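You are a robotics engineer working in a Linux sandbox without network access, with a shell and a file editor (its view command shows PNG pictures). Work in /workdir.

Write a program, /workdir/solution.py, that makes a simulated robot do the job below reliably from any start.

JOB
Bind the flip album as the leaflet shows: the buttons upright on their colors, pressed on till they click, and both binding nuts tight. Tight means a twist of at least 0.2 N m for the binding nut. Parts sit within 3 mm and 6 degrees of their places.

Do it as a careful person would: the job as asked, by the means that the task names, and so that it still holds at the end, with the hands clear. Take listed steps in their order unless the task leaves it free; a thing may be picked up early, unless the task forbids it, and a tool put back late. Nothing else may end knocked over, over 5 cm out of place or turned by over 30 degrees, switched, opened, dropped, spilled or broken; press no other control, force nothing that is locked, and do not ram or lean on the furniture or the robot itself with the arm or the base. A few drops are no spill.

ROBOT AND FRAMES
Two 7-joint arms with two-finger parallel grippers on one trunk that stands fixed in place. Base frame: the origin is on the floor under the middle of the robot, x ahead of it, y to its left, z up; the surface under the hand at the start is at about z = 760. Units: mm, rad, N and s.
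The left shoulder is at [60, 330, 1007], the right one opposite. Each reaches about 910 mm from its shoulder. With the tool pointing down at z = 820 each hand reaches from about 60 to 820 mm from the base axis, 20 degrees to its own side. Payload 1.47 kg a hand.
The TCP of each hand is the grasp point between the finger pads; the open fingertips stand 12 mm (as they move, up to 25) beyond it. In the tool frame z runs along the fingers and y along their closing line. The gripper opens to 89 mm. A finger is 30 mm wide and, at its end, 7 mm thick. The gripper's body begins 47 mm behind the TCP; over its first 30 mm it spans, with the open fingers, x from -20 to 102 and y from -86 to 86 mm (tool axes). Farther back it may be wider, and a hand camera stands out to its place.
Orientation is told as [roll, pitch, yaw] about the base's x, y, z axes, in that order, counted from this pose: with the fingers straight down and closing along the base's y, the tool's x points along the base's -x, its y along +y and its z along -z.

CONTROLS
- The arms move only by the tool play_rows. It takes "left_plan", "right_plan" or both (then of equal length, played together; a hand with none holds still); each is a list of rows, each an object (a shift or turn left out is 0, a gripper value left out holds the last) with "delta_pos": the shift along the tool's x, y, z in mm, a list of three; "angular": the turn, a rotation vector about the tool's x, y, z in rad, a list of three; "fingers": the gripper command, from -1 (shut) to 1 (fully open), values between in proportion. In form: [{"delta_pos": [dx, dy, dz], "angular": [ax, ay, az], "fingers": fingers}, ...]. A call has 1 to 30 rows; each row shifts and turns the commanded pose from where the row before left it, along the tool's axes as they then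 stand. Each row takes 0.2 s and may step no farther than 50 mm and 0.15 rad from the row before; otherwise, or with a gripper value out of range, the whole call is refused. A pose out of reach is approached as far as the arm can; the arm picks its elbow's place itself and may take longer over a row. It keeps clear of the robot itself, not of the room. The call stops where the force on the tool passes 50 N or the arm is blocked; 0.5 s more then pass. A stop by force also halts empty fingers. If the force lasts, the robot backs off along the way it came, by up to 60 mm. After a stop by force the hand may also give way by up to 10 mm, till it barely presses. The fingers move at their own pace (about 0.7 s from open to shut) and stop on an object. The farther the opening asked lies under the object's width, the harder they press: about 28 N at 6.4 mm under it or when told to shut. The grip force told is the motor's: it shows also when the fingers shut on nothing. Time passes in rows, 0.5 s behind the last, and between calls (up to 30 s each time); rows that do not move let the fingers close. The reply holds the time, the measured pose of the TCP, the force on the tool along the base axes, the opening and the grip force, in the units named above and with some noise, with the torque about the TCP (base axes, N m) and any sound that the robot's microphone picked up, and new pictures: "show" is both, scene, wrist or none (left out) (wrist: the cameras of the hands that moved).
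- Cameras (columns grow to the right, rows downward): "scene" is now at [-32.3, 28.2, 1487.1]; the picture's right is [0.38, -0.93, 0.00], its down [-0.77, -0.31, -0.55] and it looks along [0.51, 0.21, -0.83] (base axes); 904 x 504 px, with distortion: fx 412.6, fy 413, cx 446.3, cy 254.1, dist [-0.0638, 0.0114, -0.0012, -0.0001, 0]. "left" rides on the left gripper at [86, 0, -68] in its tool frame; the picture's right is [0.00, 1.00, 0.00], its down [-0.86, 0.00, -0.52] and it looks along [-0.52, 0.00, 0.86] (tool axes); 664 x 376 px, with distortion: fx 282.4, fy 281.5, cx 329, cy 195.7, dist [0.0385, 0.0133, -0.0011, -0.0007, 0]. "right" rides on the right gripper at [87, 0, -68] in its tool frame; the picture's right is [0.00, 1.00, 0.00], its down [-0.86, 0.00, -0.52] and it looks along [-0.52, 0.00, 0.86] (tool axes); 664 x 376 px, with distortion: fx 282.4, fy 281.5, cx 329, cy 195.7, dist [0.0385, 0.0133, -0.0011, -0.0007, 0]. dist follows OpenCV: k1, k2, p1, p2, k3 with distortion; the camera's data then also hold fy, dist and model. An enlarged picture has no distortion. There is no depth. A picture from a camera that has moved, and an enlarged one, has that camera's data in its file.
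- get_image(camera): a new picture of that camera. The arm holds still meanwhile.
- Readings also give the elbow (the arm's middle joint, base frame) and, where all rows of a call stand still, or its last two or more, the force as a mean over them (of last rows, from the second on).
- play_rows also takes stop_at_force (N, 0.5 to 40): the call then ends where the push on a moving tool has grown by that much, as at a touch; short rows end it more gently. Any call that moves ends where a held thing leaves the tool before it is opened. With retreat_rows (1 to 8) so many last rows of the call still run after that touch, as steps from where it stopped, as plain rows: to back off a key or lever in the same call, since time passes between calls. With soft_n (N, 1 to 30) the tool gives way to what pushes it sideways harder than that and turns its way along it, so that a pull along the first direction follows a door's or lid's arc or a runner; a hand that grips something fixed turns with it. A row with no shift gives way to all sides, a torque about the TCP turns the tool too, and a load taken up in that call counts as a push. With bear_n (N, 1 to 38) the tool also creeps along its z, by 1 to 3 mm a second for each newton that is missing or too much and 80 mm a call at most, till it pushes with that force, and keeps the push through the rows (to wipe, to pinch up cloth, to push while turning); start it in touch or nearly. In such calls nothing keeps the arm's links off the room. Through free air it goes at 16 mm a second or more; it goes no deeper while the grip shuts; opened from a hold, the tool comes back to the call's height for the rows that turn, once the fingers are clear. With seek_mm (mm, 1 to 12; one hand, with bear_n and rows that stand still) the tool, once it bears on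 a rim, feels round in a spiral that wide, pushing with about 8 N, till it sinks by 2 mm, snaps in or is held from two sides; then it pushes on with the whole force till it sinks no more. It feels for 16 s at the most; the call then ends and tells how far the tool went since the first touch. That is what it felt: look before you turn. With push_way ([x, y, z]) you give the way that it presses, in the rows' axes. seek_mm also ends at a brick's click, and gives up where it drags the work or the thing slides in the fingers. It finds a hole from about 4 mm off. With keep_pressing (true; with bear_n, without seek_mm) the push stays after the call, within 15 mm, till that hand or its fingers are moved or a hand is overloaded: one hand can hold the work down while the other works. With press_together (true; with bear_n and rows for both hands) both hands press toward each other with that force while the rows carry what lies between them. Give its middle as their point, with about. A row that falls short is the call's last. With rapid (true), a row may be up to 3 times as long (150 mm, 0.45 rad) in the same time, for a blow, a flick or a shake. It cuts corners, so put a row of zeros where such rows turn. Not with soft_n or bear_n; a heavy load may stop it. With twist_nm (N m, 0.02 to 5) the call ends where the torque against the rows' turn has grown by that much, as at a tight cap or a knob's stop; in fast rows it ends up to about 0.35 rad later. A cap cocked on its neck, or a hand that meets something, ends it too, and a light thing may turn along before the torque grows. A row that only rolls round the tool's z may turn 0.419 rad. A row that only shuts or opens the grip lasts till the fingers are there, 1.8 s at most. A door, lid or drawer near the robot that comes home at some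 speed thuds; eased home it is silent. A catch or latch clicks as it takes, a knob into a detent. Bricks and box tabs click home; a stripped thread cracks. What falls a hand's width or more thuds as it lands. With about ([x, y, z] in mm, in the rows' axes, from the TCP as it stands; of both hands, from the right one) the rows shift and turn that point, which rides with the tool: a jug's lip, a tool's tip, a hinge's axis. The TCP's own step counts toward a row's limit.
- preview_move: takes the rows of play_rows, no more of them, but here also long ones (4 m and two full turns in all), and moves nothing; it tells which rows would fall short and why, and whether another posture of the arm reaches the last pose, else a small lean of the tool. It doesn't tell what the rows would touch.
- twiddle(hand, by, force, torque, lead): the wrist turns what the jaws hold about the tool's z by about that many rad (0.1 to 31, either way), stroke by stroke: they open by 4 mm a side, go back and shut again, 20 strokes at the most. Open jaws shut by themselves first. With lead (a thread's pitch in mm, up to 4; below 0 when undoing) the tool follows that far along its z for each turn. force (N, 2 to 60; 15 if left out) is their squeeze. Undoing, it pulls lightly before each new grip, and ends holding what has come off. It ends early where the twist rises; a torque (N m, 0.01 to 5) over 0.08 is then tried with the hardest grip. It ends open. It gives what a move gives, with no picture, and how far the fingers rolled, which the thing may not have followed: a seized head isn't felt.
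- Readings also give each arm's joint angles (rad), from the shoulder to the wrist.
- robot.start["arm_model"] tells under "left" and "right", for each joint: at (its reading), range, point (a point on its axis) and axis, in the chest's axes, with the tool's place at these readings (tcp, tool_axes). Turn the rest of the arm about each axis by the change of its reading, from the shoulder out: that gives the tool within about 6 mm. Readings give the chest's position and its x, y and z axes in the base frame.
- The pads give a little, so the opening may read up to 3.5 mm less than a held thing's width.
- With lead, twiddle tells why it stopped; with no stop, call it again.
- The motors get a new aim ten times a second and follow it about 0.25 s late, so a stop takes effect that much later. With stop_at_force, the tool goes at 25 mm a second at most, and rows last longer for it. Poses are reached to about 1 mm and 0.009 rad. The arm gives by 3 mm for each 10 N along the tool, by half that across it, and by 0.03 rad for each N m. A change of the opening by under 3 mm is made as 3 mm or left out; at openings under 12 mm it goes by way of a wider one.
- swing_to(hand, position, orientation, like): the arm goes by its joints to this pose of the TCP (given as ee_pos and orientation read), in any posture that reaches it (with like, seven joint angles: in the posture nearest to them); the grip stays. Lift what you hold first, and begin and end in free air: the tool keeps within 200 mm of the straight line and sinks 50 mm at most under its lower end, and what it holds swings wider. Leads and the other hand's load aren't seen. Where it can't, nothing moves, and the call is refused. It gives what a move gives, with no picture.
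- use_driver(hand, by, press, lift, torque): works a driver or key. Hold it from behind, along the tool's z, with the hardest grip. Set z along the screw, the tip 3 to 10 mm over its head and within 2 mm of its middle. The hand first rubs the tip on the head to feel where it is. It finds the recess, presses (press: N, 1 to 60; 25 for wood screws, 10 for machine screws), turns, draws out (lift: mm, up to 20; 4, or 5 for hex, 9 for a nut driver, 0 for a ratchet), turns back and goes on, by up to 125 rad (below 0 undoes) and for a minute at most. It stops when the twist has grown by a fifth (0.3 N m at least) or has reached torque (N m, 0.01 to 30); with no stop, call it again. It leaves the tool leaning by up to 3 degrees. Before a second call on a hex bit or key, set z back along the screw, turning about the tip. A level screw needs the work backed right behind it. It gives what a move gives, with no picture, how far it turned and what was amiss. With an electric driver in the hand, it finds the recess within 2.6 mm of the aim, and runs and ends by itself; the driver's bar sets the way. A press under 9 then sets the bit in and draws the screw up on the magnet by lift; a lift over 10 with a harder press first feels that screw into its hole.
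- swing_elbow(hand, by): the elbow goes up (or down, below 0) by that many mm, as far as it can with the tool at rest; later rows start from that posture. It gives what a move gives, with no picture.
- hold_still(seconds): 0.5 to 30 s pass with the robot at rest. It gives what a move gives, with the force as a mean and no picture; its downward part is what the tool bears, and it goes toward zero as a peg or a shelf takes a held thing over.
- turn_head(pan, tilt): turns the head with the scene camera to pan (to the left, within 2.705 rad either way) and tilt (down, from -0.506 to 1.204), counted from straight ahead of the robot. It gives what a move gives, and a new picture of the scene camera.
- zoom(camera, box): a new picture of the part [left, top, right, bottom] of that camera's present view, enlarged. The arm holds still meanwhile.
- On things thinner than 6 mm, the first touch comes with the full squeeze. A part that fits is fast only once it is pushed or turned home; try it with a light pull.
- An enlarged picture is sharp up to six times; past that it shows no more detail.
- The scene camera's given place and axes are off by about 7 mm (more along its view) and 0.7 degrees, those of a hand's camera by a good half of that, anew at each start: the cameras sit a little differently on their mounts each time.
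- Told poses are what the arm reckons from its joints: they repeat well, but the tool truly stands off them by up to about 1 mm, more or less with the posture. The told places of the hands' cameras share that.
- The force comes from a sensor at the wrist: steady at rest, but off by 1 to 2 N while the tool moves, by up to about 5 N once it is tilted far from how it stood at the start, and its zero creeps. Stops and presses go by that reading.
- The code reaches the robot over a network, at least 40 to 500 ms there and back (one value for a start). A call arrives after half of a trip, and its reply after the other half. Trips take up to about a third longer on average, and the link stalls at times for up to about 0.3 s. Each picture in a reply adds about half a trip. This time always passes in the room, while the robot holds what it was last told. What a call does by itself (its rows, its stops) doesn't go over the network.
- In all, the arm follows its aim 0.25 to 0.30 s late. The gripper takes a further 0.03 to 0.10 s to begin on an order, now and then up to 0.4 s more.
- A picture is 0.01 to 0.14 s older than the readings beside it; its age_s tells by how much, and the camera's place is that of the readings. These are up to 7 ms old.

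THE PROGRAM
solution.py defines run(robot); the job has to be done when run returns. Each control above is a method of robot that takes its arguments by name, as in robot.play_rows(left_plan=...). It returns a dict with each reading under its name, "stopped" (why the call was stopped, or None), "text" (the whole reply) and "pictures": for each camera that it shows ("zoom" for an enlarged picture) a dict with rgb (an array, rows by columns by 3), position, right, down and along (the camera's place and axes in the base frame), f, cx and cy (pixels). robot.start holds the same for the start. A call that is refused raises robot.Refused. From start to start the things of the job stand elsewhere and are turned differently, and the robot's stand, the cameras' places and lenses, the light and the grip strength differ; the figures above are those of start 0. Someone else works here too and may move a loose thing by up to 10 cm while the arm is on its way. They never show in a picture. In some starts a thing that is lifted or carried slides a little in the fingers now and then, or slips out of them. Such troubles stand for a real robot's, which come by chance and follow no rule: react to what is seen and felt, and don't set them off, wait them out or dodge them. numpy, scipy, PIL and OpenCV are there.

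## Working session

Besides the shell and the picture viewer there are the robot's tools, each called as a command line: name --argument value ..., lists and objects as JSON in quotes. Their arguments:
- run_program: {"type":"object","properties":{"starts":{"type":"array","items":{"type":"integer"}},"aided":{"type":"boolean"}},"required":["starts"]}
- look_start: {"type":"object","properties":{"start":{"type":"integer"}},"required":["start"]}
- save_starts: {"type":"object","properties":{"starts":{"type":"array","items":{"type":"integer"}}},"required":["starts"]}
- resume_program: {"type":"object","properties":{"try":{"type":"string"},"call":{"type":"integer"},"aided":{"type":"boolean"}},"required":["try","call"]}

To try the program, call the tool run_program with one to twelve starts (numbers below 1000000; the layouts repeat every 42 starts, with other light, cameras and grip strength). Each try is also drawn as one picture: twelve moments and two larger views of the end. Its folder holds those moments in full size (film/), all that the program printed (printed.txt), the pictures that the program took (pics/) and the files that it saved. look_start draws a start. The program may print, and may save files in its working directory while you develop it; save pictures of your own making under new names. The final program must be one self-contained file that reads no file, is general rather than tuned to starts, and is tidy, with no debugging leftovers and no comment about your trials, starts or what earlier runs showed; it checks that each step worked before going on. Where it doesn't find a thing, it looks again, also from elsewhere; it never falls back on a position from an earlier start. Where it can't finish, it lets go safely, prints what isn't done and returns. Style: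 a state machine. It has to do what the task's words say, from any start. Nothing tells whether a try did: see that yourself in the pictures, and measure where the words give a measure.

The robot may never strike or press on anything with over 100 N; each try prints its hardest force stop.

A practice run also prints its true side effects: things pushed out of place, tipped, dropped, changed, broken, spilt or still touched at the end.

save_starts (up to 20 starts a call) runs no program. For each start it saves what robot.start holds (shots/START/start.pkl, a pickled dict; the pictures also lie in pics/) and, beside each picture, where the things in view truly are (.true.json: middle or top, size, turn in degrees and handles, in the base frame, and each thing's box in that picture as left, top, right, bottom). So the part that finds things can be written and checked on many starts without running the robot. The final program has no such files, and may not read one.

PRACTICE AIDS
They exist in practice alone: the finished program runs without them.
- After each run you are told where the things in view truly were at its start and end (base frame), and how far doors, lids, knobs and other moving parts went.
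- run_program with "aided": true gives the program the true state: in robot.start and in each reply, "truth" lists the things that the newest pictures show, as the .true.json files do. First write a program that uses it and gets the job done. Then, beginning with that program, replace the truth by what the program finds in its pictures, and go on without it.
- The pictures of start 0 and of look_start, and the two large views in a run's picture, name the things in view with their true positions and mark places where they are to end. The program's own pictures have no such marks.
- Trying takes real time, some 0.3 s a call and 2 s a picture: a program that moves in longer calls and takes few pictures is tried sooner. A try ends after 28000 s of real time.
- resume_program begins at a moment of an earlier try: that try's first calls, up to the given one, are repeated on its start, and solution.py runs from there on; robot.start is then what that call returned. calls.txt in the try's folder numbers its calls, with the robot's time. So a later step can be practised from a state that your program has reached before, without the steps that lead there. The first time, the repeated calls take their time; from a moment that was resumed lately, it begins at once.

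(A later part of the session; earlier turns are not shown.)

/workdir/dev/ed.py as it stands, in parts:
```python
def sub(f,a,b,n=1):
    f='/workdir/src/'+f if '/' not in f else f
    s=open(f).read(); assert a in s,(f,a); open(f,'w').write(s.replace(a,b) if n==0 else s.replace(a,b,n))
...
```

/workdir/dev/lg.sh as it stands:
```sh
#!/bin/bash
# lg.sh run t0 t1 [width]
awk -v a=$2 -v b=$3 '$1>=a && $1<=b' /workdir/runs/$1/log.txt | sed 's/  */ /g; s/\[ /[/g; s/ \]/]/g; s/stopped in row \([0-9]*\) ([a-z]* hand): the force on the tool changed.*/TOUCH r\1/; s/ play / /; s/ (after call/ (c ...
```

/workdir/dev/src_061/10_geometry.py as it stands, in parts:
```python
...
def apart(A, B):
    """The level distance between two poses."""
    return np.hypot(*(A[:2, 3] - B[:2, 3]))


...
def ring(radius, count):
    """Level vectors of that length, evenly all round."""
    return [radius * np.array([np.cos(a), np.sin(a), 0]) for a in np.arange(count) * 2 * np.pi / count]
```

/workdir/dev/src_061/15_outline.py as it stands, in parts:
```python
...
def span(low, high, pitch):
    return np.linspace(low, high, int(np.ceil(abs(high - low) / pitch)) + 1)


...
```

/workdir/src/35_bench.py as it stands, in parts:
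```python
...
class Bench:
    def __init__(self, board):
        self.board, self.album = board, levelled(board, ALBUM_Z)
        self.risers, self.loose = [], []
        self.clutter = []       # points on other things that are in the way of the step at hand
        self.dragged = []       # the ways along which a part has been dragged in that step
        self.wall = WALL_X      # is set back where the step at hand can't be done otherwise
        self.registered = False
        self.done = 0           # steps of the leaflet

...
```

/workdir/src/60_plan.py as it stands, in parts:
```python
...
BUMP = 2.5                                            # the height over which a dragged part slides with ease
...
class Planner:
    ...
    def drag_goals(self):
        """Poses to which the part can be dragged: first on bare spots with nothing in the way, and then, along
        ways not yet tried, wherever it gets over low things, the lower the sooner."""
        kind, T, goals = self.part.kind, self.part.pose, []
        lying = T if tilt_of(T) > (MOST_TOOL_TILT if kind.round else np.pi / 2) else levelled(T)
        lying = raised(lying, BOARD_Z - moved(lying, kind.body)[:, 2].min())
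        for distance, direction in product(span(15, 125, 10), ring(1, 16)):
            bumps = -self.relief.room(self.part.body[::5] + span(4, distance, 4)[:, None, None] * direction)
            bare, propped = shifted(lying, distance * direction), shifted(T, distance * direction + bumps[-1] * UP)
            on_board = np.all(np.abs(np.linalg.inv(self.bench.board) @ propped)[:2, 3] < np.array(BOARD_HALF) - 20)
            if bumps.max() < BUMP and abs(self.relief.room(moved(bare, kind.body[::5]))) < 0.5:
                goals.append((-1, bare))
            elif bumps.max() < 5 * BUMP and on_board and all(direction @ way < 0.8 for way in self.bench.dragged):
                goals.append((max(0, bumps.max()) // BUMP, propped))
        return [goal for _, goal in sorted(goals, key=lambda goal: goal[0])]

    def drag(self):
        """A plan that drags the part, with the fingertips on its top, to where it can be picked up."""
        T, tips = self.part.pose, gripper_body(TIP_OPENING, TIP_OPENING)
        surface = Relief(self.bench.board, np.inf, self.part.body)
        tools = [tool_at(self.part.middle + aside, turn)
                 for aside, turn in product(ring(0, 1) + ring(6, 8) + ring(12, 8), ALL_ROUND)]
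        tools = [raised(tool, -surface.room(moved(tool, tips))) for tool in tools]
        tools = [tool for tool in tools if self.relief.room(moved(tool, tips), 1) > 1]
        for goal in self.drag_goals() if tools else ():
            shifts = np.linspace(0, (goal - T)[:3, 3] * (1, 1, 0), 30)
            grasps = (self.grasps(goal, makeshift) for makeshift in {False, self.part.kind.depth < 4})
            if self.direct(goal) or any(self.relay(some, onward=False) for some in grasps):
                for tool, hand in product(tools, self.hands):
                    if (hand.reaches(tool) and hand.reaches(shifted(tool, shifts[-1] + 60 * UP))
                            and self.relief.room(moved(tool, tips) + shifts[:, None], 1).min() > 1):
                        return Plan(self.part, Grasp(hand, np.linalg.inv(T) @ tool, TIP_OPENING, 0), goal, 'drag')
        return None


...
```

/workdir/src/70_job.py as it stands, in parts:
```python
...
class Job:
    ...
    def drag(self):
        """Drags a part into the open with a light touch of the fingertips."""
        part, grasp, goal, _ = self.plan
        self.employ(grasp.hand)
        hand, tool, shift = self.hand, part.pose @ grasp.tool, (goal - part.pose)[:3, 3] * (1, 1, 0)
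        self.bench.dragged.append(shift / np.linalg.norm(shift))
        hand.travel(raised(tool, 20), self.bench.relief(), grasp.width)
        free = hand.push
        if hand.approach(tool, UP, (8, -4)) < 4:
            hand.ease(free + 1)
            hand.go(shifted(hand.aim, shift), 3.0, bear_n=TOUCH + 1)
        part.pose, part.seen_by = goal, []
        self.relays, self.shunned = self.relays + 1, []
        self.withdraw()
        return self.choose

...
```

```bash
cd /workdir; dev/lg.sh 063_start174 0 2000 200 | head -120
```

```text
 247.4 SURVEY step -1 (c 0)
 251.7 c1 l 12 [331.2 540.1 1059.6] [0. 0. 2.53] F [0.1 -0.1 0.1] w 50.4 0.1 q [-0.4 -0.5 -0.2 2.2 -0.1 1.4 -1.2] 
 252.9 c2 swin l 0 [330.3 539.3 1059.5] [0. 0. 2.53] F [0.2 -0.4 0.] w 50.4 0.0 
 253.8 c3 r 1 [330.2 -539.9 1060.1] [0. -0. -1.8] F [-0.3 0. -0.1] w 88.9 0.1 
 254.6 c4 swin r 0 [330.2 -539.9 1060.] [0. -0. -1.8] F [-0.2 -0.1 -0.2] w 88.9 0.0 
 254.6 sightings#0 10 of 13 missing ['purple page', 'washer']
 254.6 pumpkin button 0.98 [46.26 -183.02 8.72] yaw -57.9 lean [-1.8 0.8] tilt 2
 254.6 cat button 0.97 [-104.3 -232.32 7.79] yaw 8.5 lean [-0.6 0.1] tilt 1
 254.6 nut 0.80 [121.91 275.61 13.81] yaw 5.2 lean [2.1 0.8] tilt 2
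 254.6 nut 0.81 [61.08 -224.99 18.97] yaw 5.1 lean [-0.7 0.4] tilt 1
 254.6 bat button 0.88 [7.48 -79.79 8.36] yaw -166.8 lean [-1.4 1.7] tilt 2
 254.6 ghost button 0.89 [0.31 -413.19 4.95] yaw 159.4 lean [28.5 0.3] tilt 28
 254.6 REGISTER step 5 (c 9)
 272.1 c10 l 20 [504.5 184.4 896.] [0. -0. 1.57] F [-0.1 -0.1 0.1] w 50.4 0.1 q [0.3 0.1 0. 2.2 -0. 0.9 -1.2] 
 273.3 c11 l 1 [504.5 184.4 895.9] [0. -0. 1.57] F [0. -0.3 -0.2] w 88.4 0.0 
 274.7 c13 l 1 [504.5 184.4 895.9] [0. -0. 1.57] F [0.1 -0.1 0.] w 49.5 0.1 
 276.1 c15 l 1 [504.5 184.4 895.9] [0. -0. 1.57] F [0.2 -0.4 0.1] w 19.6 0.1 
 279.8 c17 l 5 [534. 203.8 932.3] [0. -0. 1.57] F [0. -0.2 0.] w 69.5 0.1 
 279.8 measure#4 cream page 0.71 shift [-9.86 -3.82 0.12] turn [-0.06 0.16 0.36] [524.1 179.04 796.52] yaw 0.1 lean [-0.1 0.2] | err [0.11 0.04 -0.38] true yaw -90.0 tilt 0
 279.8 CHOOSE step 5 (c 18)
 279.8 SEARCH step 5 (c 18)
 281.6 c19 l 4 [524.2 199.5 955.8] [0. -0. 1.57] F [0.2 -0.1 -0.1] w 69.5 0.1 
 281.6 sightings#5 0 of 2 missing ['purple page']
 304.5 c21 l 25 [524.3 159.4 955.8] [0. 0. -1.57] F [0.1 -0.2 -0.1] w 69.5 0.0 q [0.4 0.1 -0. 2. 0. 1.1 1.9] 
 304.5 sightings#8 0 of 2 missing ['purple page']
 304.5 fallen#11 purple page 0.81 shift [-70.19 7.96 -51.82] [453.68 187.12 780.62] yaw -43.5 lean [-55.7 -154.5] | err [0.14 0.31 -0.4] true yaw -87.0 tilt 166
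 336.5 c23 l 6 [454.2 167. 906.5] [0. 0. -1.57] F [0.4 -0.5 0.] w 69.5 0.0 
 336.5 measure#12 purple page 0.81 shift [0.07 0.36 0.53] tilt 166 [453.92 187.34 781.57] yaw -53.4 lean [-69.8 -150.9] | err [0.47 0.55 0.53] true yaw -87.0 tilt 166
 336.5 CHOOSE step 5 (c 24)
 336.5 plan purple page right DRAG gap 0 w 10.0 G [6.3 3.43 -30.31] yaw 53.4 lean [-79.5 146.1] tool [454.13 186.86 811.65] yaw 0.0 lean [0. 0.] goal [443.33 197.55 781.86] yaw -53.4 lean [-69.8 -150.
 336.5 LOOK step 5 (c 24)
 343.5 c25 l 19 [329.3 540.7 1059.6] [0. -0. -0.52] F [0. -0.4 -0.1] w 69.5 0.1 q [-0.1 -0.5 -0.4 2.2 -0.2 1.4 2.2] 
 344.5 c26 swin l 0 [330.2 539.9 1059.9] [0. -0. -0.52] F [-0.1 -0.7 -0.3] w 69.5 0.0 
 349.8 c27 r 23 [493.4 -69.7 896.4] [0.01 -0. 1.57] F [0.1 0. -0.3] w 88.9 0.0 q [-0. 0.2 0.6 2. -0.1 0.9 2.2] 
 350.6 c28 r 1 [493.2 -70.5 896.5] [0. -0. 1.57] F [0. -0.3 -0.3] w 88.9 0.1 
 352.0 c30 r 1 [493.2 -70.5 896.5] [0. -0. 1.57] F [0. -0.3 -0.1] w 49.9 0.0 
 353.4 c32 r 1 [493.2 -70.5 896.6] [0. -0. 1.57] F [0.1 -0.4 -0.2] w 20.0 0.0 
 362.4 c34 r 30 [475.5 149.3 906.6] [0. 0.01 -0.69] F [-0.3 0. -0.3] w 70.4 0.1 q [0.2 0.9 1.1 1.3 -0.8 1.4 -1.2] 
 364.3 c35 r 6 [473.1 187.3 907.8] [0.01 0. -0.] F [-0.1 -0.3 -0.5] w 70.4 0.1 
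 364.3 measure#13 purple page 0.72 shift [0.85 1.04 1.58] tilt 167 [454.79 187.98 782.08] yaw -50.5 lean [-66.4 -152.9] | err [1.35 1.18 1.04] true yaw -87.0 tilt 166
 364.3 CHOOSE step 5 (c 36)
 364.3 plan purple page right DRAG gap 0 w 10.0 G [6.23 3.17 -30.39] yaw 50.5 lean [-75.7 148.5] tool [455.73 187.95 811.26] yaw -0.0 lean [0. 0.] goal [444.93 198.64 781.39] yaw -50.5 lean [-66.4 -15
 364.3 DRAG step 5 (c 36)
 369.6 c37 r 6 [455.9 187.3 830.8] [-0. -0. 0.01] F [-0.3 -0.2 0.] w 9.2 0.1 
 372.0 c38 r 9 3.0 [456. 187.5 819.6] [-0. -0. 0.01] F [0.1 -0.2 -0.1] w 9.2 0.1 
 374.3 c39 r 8 3.0 [455.7 187.9 811.5] [-0. -0. -0.] F [-0.1 -0.2 0.5] w 8.8 0.0 TOUCH r8
 376.0 c40 r 5 [448.1 197.1 810.6] [-0. -0.01 -0.] F [2.2 -2.3 4.9] w 9.2 0.1 
 377.3 c41 r 3 [445.8 197.7 831.2] [0. -0. -0.] F [-0.2 0. -0.1] w 8.8 0.1 
 377.3 CHOOSE step 5 (c 41)
 377.3 plan purple page left RELAY gap 6 w 58.0 G [0. 0.93 -22.62] yaw 90.0 lean [-145.6 0.] tool [449.67 197.49 803.49] yaw -82.9 lean [-29.1 8.8] goal [483.83 298.8 824.17] yaw 0.1 lean [74. 0.2] cp
 377.3 LOOK step 5 (c 41)
 385.2 c42 r 30 [342.6 -470.6 1048.8] [0. 0. -1.63] F [-0.2 -0.7 0.] w 8.8 0.1 q [-2.1 1.2 2.3 2.2 -0.8 1.8 -1.1] 
 386.6 c43 r 4 [332.8 -539.4 1063.7] [0. -0.01 -1.8] F [-0.3 0.4 -0.2] w 8.8 0.1 
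 390.8 c44 swin r 0 [329.9 -539.3 1059.9] [-0. -0. -1.81] F [-0.1 -0.3 -0.4] w 8.8 0.0 
 395.3 c45 l 19 [448.2 178.5 905.9] [-0. -0. -1.44] F [0.2 -0.1 0.] w 69.5 0.1 q [0.3 -0.1 0.1 2.3 0. 0.9 2.1] 
 395.3 measure#14 purple page 0.84 shift [8.39 -9.73 0.2] tilt 166 [453.32 188.91 781.59] yaw -52.1 lean [-67.7 -151.7] | err [-0.14 0.12 -0.44] true yaw -87.0 tilt 166
 395.3 CHOOSE step 5 (c 46)
 395.3 plan purple page right DRAG gap 0 w 10.0 G [6.45 3.44 -30.52] yaw 52.1 lean [-78.1 146.6] tool [453.63 188.38 811.9] yaw -0.0 lean [-0. -0.] goal [442.83 199.07 781.9] yaw -52.1 lean [-67.7 -15
 395.3 LOOK step 5 (c 46)
 402.5 c47 l 19 [329.2 540.5 1060.4] [-0. -0. -0.48] F [0. -0.2 0.] w 69.5 0.0 q [-0.2 -0.5 -0.4 2.2 -0.2 1.4 2.2] 
 403.3 c48 swin l 0 [330.5 540.8 1060.4] [-0. 0. -0.48] F [-0.2 0. -0.3] w 69.5 0.1 
 410.6 c49 r 30 [464.8 140.8 920.7] [0. -0.01 -0.12] F [-0.3 0.2 -0.4] w 70.0 0.1 q [0.7 0.6 0.2 1.4 -0.1 1.2 -2.1] 
 411.8 c50 r 3 [474.4 188.1 906.4] [0. -0. 0.] F [0.1 -0.4 -0.5] w 70.0 0.2 
 411.8 measure#15 purple page 0.76 shift [0.64 1.23 1.8] tilt 167 [454.08 189.69 782.32] yaw -51.9 lean [-67.7 -152.2] | err [0.64 0.89 0.28] true yaw -87.0 tilt 166
 411.8 CHOOSE step 5 (c 51)
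 411.8 plan purple page right DRAG gap 0 w 10.0 G [6.22 3.3 -30.42] yaw 51.9 lean [-78.1 147.1] tool [455.01 189.66 811.55] yaw 0.0 lean [0. 0.] goal [444.21 200.35 781.58] yaw -51.9 lean [-67.7 -152.
 411.8 DRAG step 5 (c 51)
 417.2 c52 r 6 [456.8 188.7 833.] [0. -0. -0.] F [0.1 -0.2 0.3] w 9.9 0.1 
 419.5 c53 r 8 3.0 [455.6 188.8 819.2] [0. -0. -0.] F [0. -0.3 -0.5] w 9.9 0.0 
 421.9 c54 r 9 3.0 [455.3 189.1 810.8] [-0.01 -0.01 -0.] F [-0.2 -0.2 0.1] w 9.9 0.1 TOUCH r9
 423.6 c55 r 5 [448. 198.8 810.] [-0. -0.01 -0.] F [1.9 -1.7 4.4] w 10.3 0.0 
 424.8 c56 r 3 [444.9 199.4 830.] [-0.01 -0. -0.] F [-0.4 -0.6 -0.5] w 9.9 0.0 
 424.8 CHOOSE step 5 (c 56)
 424.8 plan purple page left RELAY gap 6 w 58.0 G [0. 1.8 -21.3] yaw 90.0 lean [-141. 0.] tool [448.62 200.13 802.5] yaw -81.9 lean [-33.5 7.8] goal [483.82 303.4 822.8] yaw 0.1 lean [69.4 0.2] cpu 1.
 424.8 LOOK step 5 (c 56)
 432.8 c57 r 30 [343.7 -472.3 1044.9] [0. 0.01 -1.63] F [-0.2 -0.1 -0.4] w 9.9 0.1 q [0. -0.6 -0.4 2.3 -0.2 1.4 -1.8] 
 434.2 c58 r 4 [332.9 -541. 1059.2] [-0. 0. -1.8] F [-0.2 -0.2 -0.1] w 9.9 0.0 
 435.1 c59 swin r 0 [330. -539.9 1059.9] [-0. 0. -1.8] F [-0.2 -0.3 0.1] w 9.9 0.0 
 439.6 c60 l 19 [447.1 179.4 905.6] [-0. -0. -1.43] F [0. 0.1 -0.3] w 69.5 0.0 q [0.3 -0.1 0.1 2.3 0. 0.9 2.1] 
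 439.6 measure#16 purple page 0.73 shift [8.09 -7.74 0.39] tilt 166 [452.28 192.62 781.98] yaw -52.0 lean [-65.9 -151.8] | err [-0.2 -0.17 -0.06] true yaw -86.0 tilt 166
 439.6 CHOOSE step 5 (c 61)
 439.6 plan purple page right DRAG gap 0 w 10.0 G [6.75 3.68 -30.65] yaw 52.0 lean [-79.1 145.4] tool [452.61 192.12 812.55] yaw -0.0 lean [-0. 0.] goal [441.8 202.81 782.41] yaw -52.0 lean [-65.9 -15
 439.6 LOOK step 5 (c 61)
 447.1 c62 l 19 [329.2 540.3 1060.7] [0. -0. -0.48] F [0.2 -0.1 0.] w 69.5 0.1 q [-0.2 -0.5 -0.4 2.2 -0.2 1.4 2.2] 
 448.0 c63 swin l 0 [330.3 540.6 1060.6] [0. -0. -0.48] F [0.2 0.1 -0.2] w 69.5 0.0 
 455.9 c64 r 30 [466. 144.6 919.7] [0. -0. -0.12] F [-0.1 -0.4 -0.4] w 70.4 0.1 q [0.7 0.6 0.2 1.4 -0.1 1.2 -2.1] 
 457.1 c65 r 3 [474.9 192. 903.6] [-0.01 -0. 0.] F [-0.4 -0.6 -0.4] w 70.4 0.1 
 457.1 measure#17 purple page 0.74 shift [0.78 1.08 1.32] tilt 166 [453.19 193.28 782.27] yaw -50.9 lean [-64.7 -152.7] | err [0.72 0.48 0.23] true yaw -86.0 tilt 166
 457.1 CHOOSE step 5 (c 66)
 457.1 plan purple page right DRAG gap 0 w 10.0 G [6.6 3.5 -30.57] yaw 50.9 lean [-77.7 146.5] tool [453.94 193.23 812.23] yaw -0.0 lean [-0. 0.] goal [443.13 203.92 782.07] yaw -50.9 lean [-64.7 -152
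 457.1 DRAG step 5 (c 66)
 462.3 c67 r 5 [453.4 192.3 832.8] [0. 0. -0.] F [0.2 0. -0.2] w 10.3 0.1 
 464.6 c68 r 8 3.0 [454.3 192.6 821.] [0. 0. -0.] F [-0.1 -0.3 -0.1] w 10.3 0.2 
 466.8 c69 r 8 3.0 [454.5 193.1 810.7] [0. 0. -0.] F [-0.2 0.1 2.1] w 10.3 0.2 
 468.5 c70 r 5 [447.1 201.5 810.1] [0. -0.01 -0.01] F [2.3 -2.3 4.] w 10.8 0.1 
 469.9 c71 r 4 [443.7 202.9 831.8] [0. -0.01 -0.01] F [0.4 0. -0.5] w 10.3 0.1 
 469.9 CHOOSE step 5 (c 71)
 469.9 plan purple page left RELAY gap 6 w 58.0 G [0. 0.09 -21.38] yaw 90.0 lean [-145.6 0.] tool [447.94 201.97 802.81] yaw -81.2 lean [-28.9 8.6] goal [483.83 298.8 824.17] yaw 0.1 lean [74. 0.2] cp
 469.9 LOOK step 5 (c 71)
 477.9 c72 r 30 [343.7 -471.1 1045.9] [-0. 0. -1.63] F [-0.4 0. -0.5] w 10.3 0.0 q [-0. -0.6 -0.3 2.3 -0.2 1.4 -1.8] 
 480.1 c73 r 4 [333. -540.6 1059.] [-0. 0. -1.8] F [-0.2 -0.4 0.] w 10.3 0.1 
 480.9 c74 swin r 0 [330. -539.3 1060.1] [-0. 0. -1.8] F [0.2 -0.5 -0.5] w 10.3 0.1 
 485.4 c75 l 19 [445.6 183. 906.9] [0. 0. -1.42] F [0.3 0. 0.] w 69.5 0.1 q [0.3 -0.1 0.1 2.3 0. 0.9 2.1] 
 485.4 measure#18 purple page 0.74 shift [8.68 -9.08 -0.03] tilt 165 [451.8 194.84 782.04] yaw -49.8 lean [-61.8 -153.] | err [0.3 0.04 -0.98] true yaw -85.0 tilt 165
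 485.4 CHOOSE step 5 (c 76)
 485.4 plan purple page right DRAG gap 0 w 10.0 G [7. 3.7 -30.52] yaw 49.8 lean [-77. 146.] tool [452.12 194.42 812.76] yaw 0.0 lean [-0. 0.] goal [441.3 205.11 782.62] yaw -49.8 lean [-61.8 -153.] cp
 485.4 LOOK step 5 (c 76)
 492.9 c77 l 19 [329.7 539.5 1060.1] [-0. 0. -0.48] F [0.4 0. -0.3] w 69.5 0.2 q [-0.2 -0.5 -0.4 2.2 -0.2 1.4 2.2] 
 493.9 c78 swin l 0 [330.3 540.8 1060.] [-0. 0. -0.48] F [0.1 0. 0.] w 69.5 0.0 
 501.0 c79 r 30 [466.3 146.1 921.8] [-0.01 -0. -0.12] F [0.3 -0.3 0.] w 70.4 0.1 q [0.7 0.6 0.3 1.4 -0.2 1.2 -2.1] 
 502.4 c80 r 3 [475.4 193.7 908.6] [0. -0. -0.01] F [0.3 -0.6 -0.5] w 70.4 0.0 
 502.4 measure#19 purple page 0.73 shift [0.34 1.13 1.75] tilt 165 [452.25 195.63 782.98] yaw -50.5 lean [-63.1 -152.8] | err [0.76 0.84 -0.05] true yaw -85.0 tilt 165
 502.4 CHOOSE step 5 (c 81)
 502.4 plan purple page right DRAG gap 0 w 10.0 G [6.87 3.67 -30.59] yaw 50.5 lean [-77.8 145.8] tool [453.16 195.6 812.54] yaw 0.0 lean [0. 0.] goal [442.34 206.29 782.48] yaw -50.5 lean [-63.1 -152.
 502.4 DRAG step 5 (c 81)
 507.9 c82 r 6 [452.7 194.9 831.5] [-0. 0. 0.] F [0. -0.4 -0.8] w 9.2 0.0 
 510.4 c83 r 9 3.0 [453. 195. 819.9] [0. 0. 0.] F [0. -0.7 -0.5] w 9.2 0.0 
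 513.3 c84 r 9 3.0 [453.5 195.3 811.] [0. 0. 0.] F [0. -0.3 0.6] w 9.2 0.0 TOUCH r9
 515.0 c85 r 5 [444.7 204.9 810.2] [0. -0. -0.] F [2.6 -1.3 3.6] w 9.2 0.1 
 516.5 c86 r 4 [442.5 205.7 832.8] [-0. 0. 0.] F [0. 0. -0.1] w 9.2 0.1 
```

```bash
cd /workdir; PYTHONPATH=dev python - <<'E'
from ed import *
sub('60_plan.py', '''        """Poses to which the part can be dragged: first on bare spots with nothing in the way, and then, along
        ways not yet tried, wherever it gets over low things, the lower the sooner."""
        kind, T, goals = self.part.kind, self.part.pose, []
''', '''        """Poses to which the part can be dragged along ways not yet tried from here: first on bare spots with
        nothing in the way, and then wherever it gets over low things, the lower the sooner."""
        kind, T, goals = self.part.kind, self.part.pose, []
        tried = [way for start, way in self.bench.dragged if apart(start, T) < 12]
        directions = [direction for direction in ring(1, 16) if all(direction @ way < 0.8 for way in tried)]
''')
sub('60_plan.py', "product(span(15, 125, 10), ring(1, 16)):", "product(span(15, 125, 10), directions):")
sub('60_plan.py', "elif bumps.max() < 5 * BUMP and on_board and all(direction @ way < 0.8 for way in self.bench.dragged):", "elif bumps.max() < 5 * BUMP and on_board:")
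sub('60_plan.py', "for tool, hand in product(tools, self.hands):", "for hand, tool in product(self.hands, tools):")
sub('70_job.py', "self.bench.dragged.append(shift / np.linalg.norm(shift))", "self.bench.dragged.append((part.pose, shift / np.linalg.norm(shift)))")
sub('35_bench.py', "# the ways along which a part has been dragged in that step", "# from where and along which way a part has been dragged in that step")
E
dev/res.sh 5 0 0; grep -n "def apart" -A3 src/10_geometry.py
```

```text
49:def apart(A, B):
50-    """The level distance between two poses."""
51-    return np.hypot(*(A[:2, 3] - B[:2, 3]))
52-
```

resume_program --try "062_start174" --call 153 --aided true

```text
start 174: the program ran to its end; ended at 1631 s after 338 calls; force stops 0; side effects: none; picture: runs/064_start174/film.png
truly, at the start (base frame, mm): spacer strip middle [437.0, -140.0, 778.0], turned -90.0 degrees; green album page middle [473.0, 345.0, 779.0], turned -90.0 degrees; spacer strip middle [481.0, -140.0, 778.0], turned -90.0 degrees; cream album page middle [577.0, 500.0, 779.0], turned -90.0 degrees; spacer strip middle [525.0, -140.0, 778.0], turned -90.0 degrees; purple album page middle [473.0, 15.0, 779.0], turned -90.0 degrees; spacer strip middle [569.0, -140.0, 778.0], turned -90.0 degrees; orange album page middle [473.0, 500.0, 779.0], turned -90.0 degrees; spacer strip middle [613.0, -140.0, 778.0], turned -90.0 degrees; album front cover middle [577.0, 345.0, 778.0], turned -90.0 degrees; washer middle [445.0, 210.0, 776.0], turned -90.0 degrees; washer middle [445.0, 150.0, 776.0], turned -90.0 degrees; pumpkin button middle [570.0, -3.0, 771.0], turned -147.0 degrees; ghost button middle [523.0, -229.0, 769.0], turned 67.0 degrees;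 cat button middle [419.0, -52.0, 771.0], turned -81.0 degrees; bat button middle [531.0, 100.0, 771.0], turned 104.0 degrees
truly, at the end (base frame, mm): spacer strip middle [437.0, -140.0, 778.0], turned -90.0 degrees; green album page middle [524.0, 179.0, 791.0], turned -90.0 degrees; spacer strip middle [544.0, 179.0, 800.0], turned -90.0 degrees; cream album page middle [524.0, 179.0, 799.0], turned -90.0 degrees; spacer strip middle [544.0, 179.0, 784.0], turned -90.0 degrees; purple album page middle [460.0, 211.0, 775.0], turned -91.0 degrees; spacer strip middle [544.0, 179.0, 792.0], turned -90.0 degrees; orange album page middle [473.0, 500.0, 779.0], turned -90.0 degrees; spacer strip middle [613.0, -140.0, 778.0], turned -90.0 degrees; album front cover middle [577.0, 345.0, 778.0], turned -90.0 degrees; washer middle [444.0, 209.0, 776.0], turned -85.0 degrees; washer middle [444.0, 149.0, 776.0], turned -69.0 degrees; pumpkin button middle [570.0, -3.0, 771.0], turned -147.0 degrees; ghost button middle [523.0, -230.0, 769.0], turned 66.0 degrees; cat button middle [419.0, -52.0, 771.0], turned -81.0 degrees; bat button middle [531.0, 100.0, 771.0], turned 104.0 degrees
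Not done: purple page, spacer, orange page, spacer, front cover, pumpkin button, ghost button, cat button, bat button, washer, washer, nut, nut
```

```bash
cd /workdir; dev/lg.sh 064_start174 0 2000 210 | grep -v " c[0-9]* " | head -130
```

```text
 247.5 SURVEY step -1 (c 0)
 253.8 sightings#0 12 of 13 missing ['purple page']
 253.8 pumpkin button 0.98 [46.2 -183.01 8.8] yaw -57.8 lean [-1.8 0.8] tilt 2
 253.8 nut 0.81 [121.63 275.57 14.06] yaw 5.6 lean [1.4 -0.1] tilt 1
 253.8 cat button 0.97 [-104.23 -232.33 7.69] yaw 8.6 lean [-0.5 0.1] tilt 1
 253.8 washer 0.81 [-75.09 -28.51 4.64] yaw -0.0 lean [-2.3 0.] tilt 2
 253.8 bat button 0.89 [7.32 -79.82 8.58] yaw -166.9 lean [-1.4 1.7] tilt 2
 253.8 nut 0.80 [61.31 -225.04 18.74] yaw 4.9 lean [-0.5 0.5] tilt 1
 253.8 ghost button 0.89 [0.49 -413.26 4.73] yaw 159.4 lean [28.5 0.3] tilt 28
 253.8 washer 0.75 [-74.23 32.63 3.2] yaw -0.0 lean [-4.6 -2.4] tilt 5
 253.8 REGISTER step 5 (c 9)
 279.4 measure#4 cream page 0.71 shift [-9.93 -2.53 -0.73] turn [0.39 1.72 0.31] [524.03 180.32 795.67] yaw 0.1 lean [0.4 1.7] | err [0.09 1.31 -1.23] true yaw -90.0 tilt 0
 279.4 CHOOSE step 5 (c 18)
 279.4 SEARCH step 5 (c 18)
 281.2 sightings#5 0 of 2 missing ['purple page']
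 306.1 sightings#8 0 of 2 missing ['purple page']
 306.1 fallen#11 purple page 0.80 shift [-64.94 4.92 -52.12] [458.77 185.02 780.36] yaw -9.9 lean [-13.4 -155.4] | err [-0.08 1.09 -0.56] true yaw -90.0 tilt 157
 339.7 measure#12 purple page 0.85 shift [-1.5 -0.81 -0.88] tilt 157 [457.48 183.98 780.18] yaw -8.6 lean [-11.5 -156.4] | err [-1.35 0.04 -0.75] true yaw -90.0 tilt 157
 339.7 CHOOSE step 5 (c 24)
 339.7 plan purple page left DRAG gap 0 w 10.0 G [13.27 1.01 -31.91] yaw 23.6 lean [-11.9 156.3] tool [458.37 183.94 816.15] yaw 15.0 lean [-0. 0.] goal [444.62 216.31 789.96] yaw -8.6 lean [-11.5 -156.4] cpu 2
 339.7 DRAG step 5 (c 24)
 357.8 CHOOSE step 5 (c 29)
 357.8 plan purple page left RELAY gap 6 w 58.0 G [0. 0.09 -21.38] yaw 90.0 lean [-145.6 0.] tool [453.03 215.77 809.61] yaw -82.7 lean [-33.5 20.3] goal [483.92 299.82 824.17] yaw 0.1 lean [74. 0.1] cpu 1.3
 357.8 LOOK step 5 (c 29)
 364.3 measure#13 purple page 0.52 shift [11.06 -14.31 -11.53] tilt 153 [455.63 201.97 778.46] yaw 1.3 lean [0.8 -153.4] | err [-0.31 2.96 1.58] true yaw -91.0 tilt 168
 368.7 measure#14 purple page 0.65 shift [10.91 -14.95 -5.94] tilt 169 [455.74 201.39 783.96] yaw -38.2 lean [-55.3 -160.1] | err [0.37 2.51 6.9] true yaw -91.0 tilt 168
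 377.6 measure#15 purple page 0.43 shift [7.15 -13.85 -0.13] tilt 163 [451.88 202.47 789.8] yaw -17.0 lean [-22.9 -161.8] | err [-3.71 3.55 12.78] true yaw -91.0 tilt 168
 377.6 !! SETBACK the purple page is not where it was seen
 377.6 RECOVER step 5 (c 36)
 377.6 SEARCH step 5 (c 36)
 386.3 sightings#16 0 of 2 missing ['purple page']
 386.3 fallen#18 purple page 0.64 shift [74.49 -26.18 29.9] [519.43 189.97 821.58] yaw 1.0 lean [8.4 -2.7] | err [64.33 -9.34 48.66] true yaw -91.0 tilt 168
 407.4 measure#19 purple page 0.58 shift [-0.37 -1.59 -3.32] tilt 6 [519.02 188.55 818.27] yaw -0.3 lean [-2.5 -5.] | err [63.84 -10.36 45.36] true yaw -91.0 tilt 168
 416.3 measure#20 purple page 0.45 shift [1.36 -8.9 -5.79] tilt 17 [520.6 181.07 815.76] yaw 1.5 lean [8.5 -14.7] | err [65.07 -18.24 42.77] true yaw -91.0 tilt 168
 420.2 sightings#21 0 of 2 missing ['purple page']
 420.2 fallen#23 purple page 0.61 shift [76.11 -37.37 27.89] [520.89 178.64 819.52] yaw -0.1 lean [17.4 -13.3] | err [65.41 -20.98 46.46] true yaw -91.0 tilt 168
 440.5 measure#24 purple page 0.60 shift [2.39 -5.09 -0.67] tilt 5 [523.41 173.79 818.91] yaw -0.2 lean [2. -4.4] | err [68.25 -25.28 46.] true yaw -91.0 tilt 168
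 443.3 measure#25 purple page 0.53 shift [1.11 -6.27 -0.66] tilt 11 [522.37 172.61 818.91] yaw 0.3 lean [1.9 10.7] | err [67.76 -26.46 45.97] true yaw -91.0 tilt 168
 447.5 measure#26 purple page 0.54 shift [11.17 6.87 0.7] tilt 5 [532.19 185.79 820.28] yaw 0.4 lean [-0.7 -4.8] | err [77.01 -13.19 47.37] true yaw -91.0 tilt 168
 447.5 fallen#27 purple page 0.76 shift [10.33 -17.88 -12.18] [455.12 198.41 777.73] yaw -3.6 lean [-6.2 -167.8] | err [-0.32 -0.57 0.67] true yaw -91.0 tilt 168
 467.6 measure#28 purple page 0.81 shift [-0.76 0.16 -4.84] tilt 167 [454.4 199.76 776.14] yaw -0.9 lean [-2.2 -166.7] | err [-1.08 0.77 -0.9] true yaw -91.0 tilt 168
 467.6 CHOOSE step 5 (c 54)
 467.6 plan purple page left DRAG gap 0 w 10.0 G [6.9 0.01 -30.19] yaw 15.9 lean [-0.4 166.7] tool [456.27 199.84 811.41] yaw 15.0 lean [-0. -0.] goal [456.07 254.84 783.98] yaw -0.9 lean [-2.2 -166.7] cpu 2.5
 467.6 DRAG step 5 (c 54)
 486.8 CHOOSE step 5 (c 59)
 486.8 plan purple page left RELAY gap 12 w 58.0 G [0. 16.09 -21.38] yaw 90.0 lean [-145.6 0.] tool [461.15 270.86 804.79] yaw -86.5 lean [-34.5 12.] goal [483.92 299.82 824.17] yaw 0.1 lean [74. 0.1] cpu 1.5
 486.8 LOOK step 5 (c 59)
 496.7 measure#29 purple page 0.38 shift [1.24 -14.11 -0.85] tilt 163 [457.26 240.75 783.14] yaw -5.8 lean [-12.8 -163.] | err [-0.34 17.8 6.12] true yaw -93.0 tilt 168
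 505.6 measure#30 purple page 0.28 shift [-2.13 -9.27 -0.44] tilt 174 [454.05 245.54 783.51] yaw 37.7 lean [49.5 -166.6] | err [-3.16 22.48 6.43] true yaw -93.0 tilt 168
 505.6 !! SETBACK the purple page is not where it was seen
 505.6 RECOVER step 5 (c 65)
 505.6 SEARCH step 5 (c 65)
 509.3 sightings#31 0 of 2 missing ['purple page']
 533.9 sightings#34 0 of 2 missing ['purple page']
 533.9 fallen#36 purple page 0.62 shift [64.63 -62.12 29.62] [520.87 192.69 815.38] yaw -0.0 lean [1.9 -2.2] | err [63.79 -30.38 42.47] true yaw -93.0 tilt 168
 550.1 measure#37 purple page 0.49 shift [-1.6 -2.12 -0.23] tilt 1 [519.3 190.58 815.14] yaw -0.2 lean [1.2 -0.1] | err [62.29 -32.46 42.24] true yaw -93.0 tilt 168
 558.8 measure#38 purple page 0.51 shift [0.03 -11.84 -10.08] tilt 5 [520.86 180.85 805.3] yaw 0.6 lean [2.6 -4.5] | err [63.69 -42.25 32.39] true yaw -93.0 tilt 168
 558.8 fallen#39 purple page 0.79 shift [1.45 -30.15 -7.78] [457.52 224.71 776.2] yaw -10.7 lean [-20.4 -166.] | err [0.06 1.77 -0.85] true yaw -93.0 tilt 168
 577.4 measure#40 purple page 0.72 shift [0.59 -0.56 -4.17] tilt 169 [458.3 223.42 776.19] yaw -2.9 lean [-9.4 -168.4] | err [0.89 0.45 -0.87] true yaw -93.0 tilt 168
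 577.4 CHOOSE step 5 (c 76)
 577.4 plan purple page left DRAG gap 0 w 10.0 G [5.83 -0.03 -29.96] yaw 32.9 lean [0.8 168.7] tool [456.94 222.94 810.9] yaw 30.0 lean [0. -0.] goal [456.76 257.95 784.37] yaw -2.9 lean [-9.4 -168.4] cpu 2.3
 577.4 DRAG step 5 (c 76)
 592.1 CHOOSE step 5 (c 81)
 592.1 plan purple page left RELAY gap 12 w 58.0 G [0. 16.09 -21.38] yaw 90.0 lean [-145.6 0.] tool [461.92 273.77 805.32] yaw -89.9 lean [-34. 12.] goal [483.92 299.82 824.17] yaw 0.1 lean [74. 0.1] cpu 1.3
 592.1 LOOK step 5 (c 81)
 601.2 measure#41 purple page 0.33 shift [-11.94 -12.19 5.69] tilt 170 [444.87 245.66 790.06] yaw 65.1 lean [92.2 -142.9] | err [-13.44 12.46 12.99] true yaw -93.0 tilt 169
 609.7 measure#42 purple page 0.29 shift [-1.97 -4.12 1.47] tilt 172 [454.83 253.81 785.84] yaw 14.5 lean [16. -170.9] | err [-3.47 20.78 8.76] true yaw -93.0 tilt 169
 609.7 !! SETBACK the purple page is not where it was seen
 609.7 RECOVER step 5 (c 87)
 609.7 SEARCH step 5 (c 87)
 618.2 sightings#43 0 of 2 missing ['purple page']
 618.2 fallen#45 purple page 0.63 shift [62.66 -62.29 33.77] [519.54 195.59 819.92] yaw 0.4 lean [3.5 -3.3] | err [61.43 -37.54 47.01] true yaw -93.0 tilt 169
 638.1 measure#46 purple page 0.49 shift [-0.3 -4.93 -2.47] tilt 7 [519.19 190.69 817.45] yaw -0.8 lean [1.3 -6.9] | err [60.94 -42.36 44.53] true yaw -93.0 tilt 169
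 646.8 measure#47 purple page 0.49 shift [-1.71 -11.68 -2.93] tilt 7 [517.99 183.99 816.99] yaw -1.6 lean [-2. 6.7] | err [60.24 -48.93 44.07] true yaw -93.0 tilt 169
 650.4 sightings#48 0 of 2 missing ['purple page']
 650.4 fallen#51 purple page 0.75 shift [0.74 -26.59 -8.94] [457.5 231.34 775.43] yaw 11.4 lean [11.6 -168.5] | err [-0.9 -1.69 -1.63] true yaw -93.0 tilt 169
 682.2 measure#52 purple page 0.86 shift [1.18 1.48 -3.24] tilt 169 [458.71 234.61 776.53] yaw -8.9 lean [-17.8 -168.] | err [0.31 1.66 -0.53] true yaw -93.0 tilt 169
 682.2 CHOOSE step 5 (c 99)
 682.2 plan purple page left DRAG gap 0 w 10.0 G [5.62 0.28 -29.78] yaw 23.9 lean [-8.5 168.8] tool [458.95 233.06 810.77] yaw 15.0 lean [0. -0.] goal [458.78 108.07 784.86] yaw -8.9 lean [-17.8 -168.] cpu 2.2
 682.2 DRAG step 5 (c 99)
 702.6 !! SETBACK the left arm fell short
 702.6 RECOVER step 5 (c 104)
 722.4 CHOOSE step 5 (c 114)
 722.4 plan purple page right DRAG gap 0 w 10.0 G [5.56 0.28 -29.49] yaw 8.9 lean [-8.5 168.8] tool [458.95 233.06 810.47] yaw 0.0 lean [-0. 0.] goal [448.17 243.68 788.91] yaw -8.9 lean [-17.8 -168.] cpu 2.0
 722.4 LOOK step 5 (c 114)
 732.5 measure#53 purple page 0.39 shift [-0.97 -13.83 -1.35] tilt 169 [457.81 219.24 779.11] yaw -4.9 lean [-8.9 -169.] | err [0.42 7.26 2.05] true yaw -91.0 tilt 169
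 738.6 measure#54 purple page 0.46 shift [-1. -13.72 -1.81] tilt 171 [457.81 219.34 778.64] yaw -3.3 lean [-7. -170.7] | err [0.47 7.36 1.57] true yaw -91.0 tilt 169
 738.6 !! SETBACK the purple page is not where it was seen
 738.6 RECOVER step 5 (c 118)
 738.6 SEARCH step 5 (c 118)
 743.2 sightings#55 0 of 2 missing ['purple page']
 743.2 fallen#57 purple page 0.63 shift [64.06 -40.6 20.93] [523.08 192.48 803.18] yaw -0.8 lean [-1.9 4.7] | err [66.25 -19.45 30.27] true yaw -91.0 tilt 169
 763.8 measure#58 purple page 0.71 shift [1.52 -10.83 -4.77] tilt 6 [524.62 181.65 798.4] yaw -0.2 lean [-1.9 5.6] | err [67.82 -30.28 25.49] true yaw -91.0 tilt 169
 763.8 CHOOSE step 5 (c 122)
 763.8 plan purple page right BIND gap 12 w 41.2 G [-28.61 -28. 26.61] yaw 0.0 lean [0. -10.3] tool [498.69 154.69 828.6] yaw 0.0 lean [-2. -4.8] goal [524.08 180.07 804.2] yaw 0.1 lean [0. 0.] cpu 0.2
 763.8 PICK step 5 (c 122)
 777.7 !! SETBACK the fingers did not get hold of the purple page
 777.7 RECOVER step 5 (c 128)
 779.0 CHOOSE step 5 (c 129)
 779.0 plan purple page right BIND gap 12 w 41.2 G [-28.61 -28. 26.61] yaw 0.0 lean [0. -10.3] tool [498.69 154.69 828.6] yaw 0.0 lean [-2. -4.8] goal [524.08 180.07 804.2] yaw 0.1 lean [0. 0.] cpu 0.2
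 779.0 LOOK step 5 (c 129)
 782.1 measure#59 purple page 0.76 shift [0.32 -2.89 -0.87] tilt 3 [524.8 178.73 797.54] yaw -0.2 lean [-0.1 -2.8] | err [67.7 -33.26 24.64] true yaw -91.0 tilt 169
 782.1 CHOOSE step 5 (c 131)
 782.1 CHOOSE step 5 (c 131)
 782.1 LOOK step 5 (c 131)
 789.4 measure#60 purple page 0.75 shift [-0.23 -0.37 -0.35] tilt 3 [524.52 178.36 797.19] yaw -0.1 lean [-0.1 -3.1] | err [67.41 -33.63 24.29] true yaw -91.0 tilt 169
 789.4 CHOOSE step 5 (c 133)
 789.4 CHOOSE step 5 (c 133)
 789.4 !! SETBACK there is no way to pick up the purple page
 789.4 RECOVER step 5 (c 133)
 789.4 SEARCH step 5 (c 133)
 801.9 sightings#61 0 of 2 missing ['purple page']
 823.4 sightings#64 0 of 2 missing ['purple page']
 823.4 fallen#67 purple page 0.89 shift [-66.35 33.67 -18.03] [458.05 212.03 777.38] yaw 2.6 lean [1.8 -169.4] | err [0.67 0.03 0.31] true yaw -91.0 tilt 169
 855.4 measure#68 purple page 0.85 shift [-1.19 -0.7 -2.74] tilt 169 [457.56 211.75 777.39] yaw -1.2 lean [-3.8 -168.5] | err [0.14 -0.24 0.33] true yaw -91.0 tilt 169
 855.4 CHOOSE step 5 (c 139)
 855.4 plan purple page left DRAG gap 0 w 10.0 G [5.83 -0.01 -29.64] yaw 16.2 lean [0.2 168.5] tool [458.65 212.05 810.1] yaw 15.0 lean [0. -0.] goal [458.48 257.06 780.38] yaw -1.2 lean [-3.8 -168.5] cpu 2.5
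 855.4 LOOK step 5 (c 139)
 873.0 measure#69 purple page 0.77 shift [0.26 0.04 -3.98] tilt 169 [458.74 212.1 775.9] yaw 0.2 lean [-1.6 -169.3] | err [1.35 0.1 -1.16] true yaw -91.0 tilt 169
 873.0 CHOOSE step 5 (c 144)
 873.0 plan purple page left DRAG gap 0 w 10.0 G [5.45 -0.07 -29.64] yaw 14.8 lean [2.2 169.3] tool [457.19 211.5 810.79] yaw 15.0 lean [0. -0.] goal [457.02 256.5 783.83] yaw 0.2 lean [-1.6 -169.3] cpu 2.4
 873.0 DRAG step 5 (c 144)
 888.2 CHOOSE step 5 (c 149)
 888.2 plan purple page left RELAY gap 12 w 58.0 G [0. 16.09 -21.38] yaw 90.0 lean [-145.6 0.] tool [461.35 272.55 804.79] yaw -87.9 lean [-34.5 10.2] goal [483.92 299.82 824.17] yaw 0.1 lean [74. 0.1] cpu 1.4
 888.2 LOOK step 5 (c 149)
 898.0 measure#70 purple page 0.34 shift [1.44 -15.2 -5.35] tilt 170 [458.48 241.39 778.48] yaw -59.6 lean [-87.3 -145.3] | err [-0.84 10.58 1.41] true yaw -94.0 tilt 169
 906.8 measure#71 purple page 0.25 shift [-2.19 -10.55 0.45] tilt 175 [454.93 245.99 784.26] yaw -61.0 lean [-92.4 -148.9] | err [-4.21 15.09 7.17] true yaw -94.0 tilt 169
 906.8 !! SETBACK the purple page is not where it was seen
 906.8 RECOVER step 5 (c 155)
 906.8 SEARCH step 5 (c 155)
```

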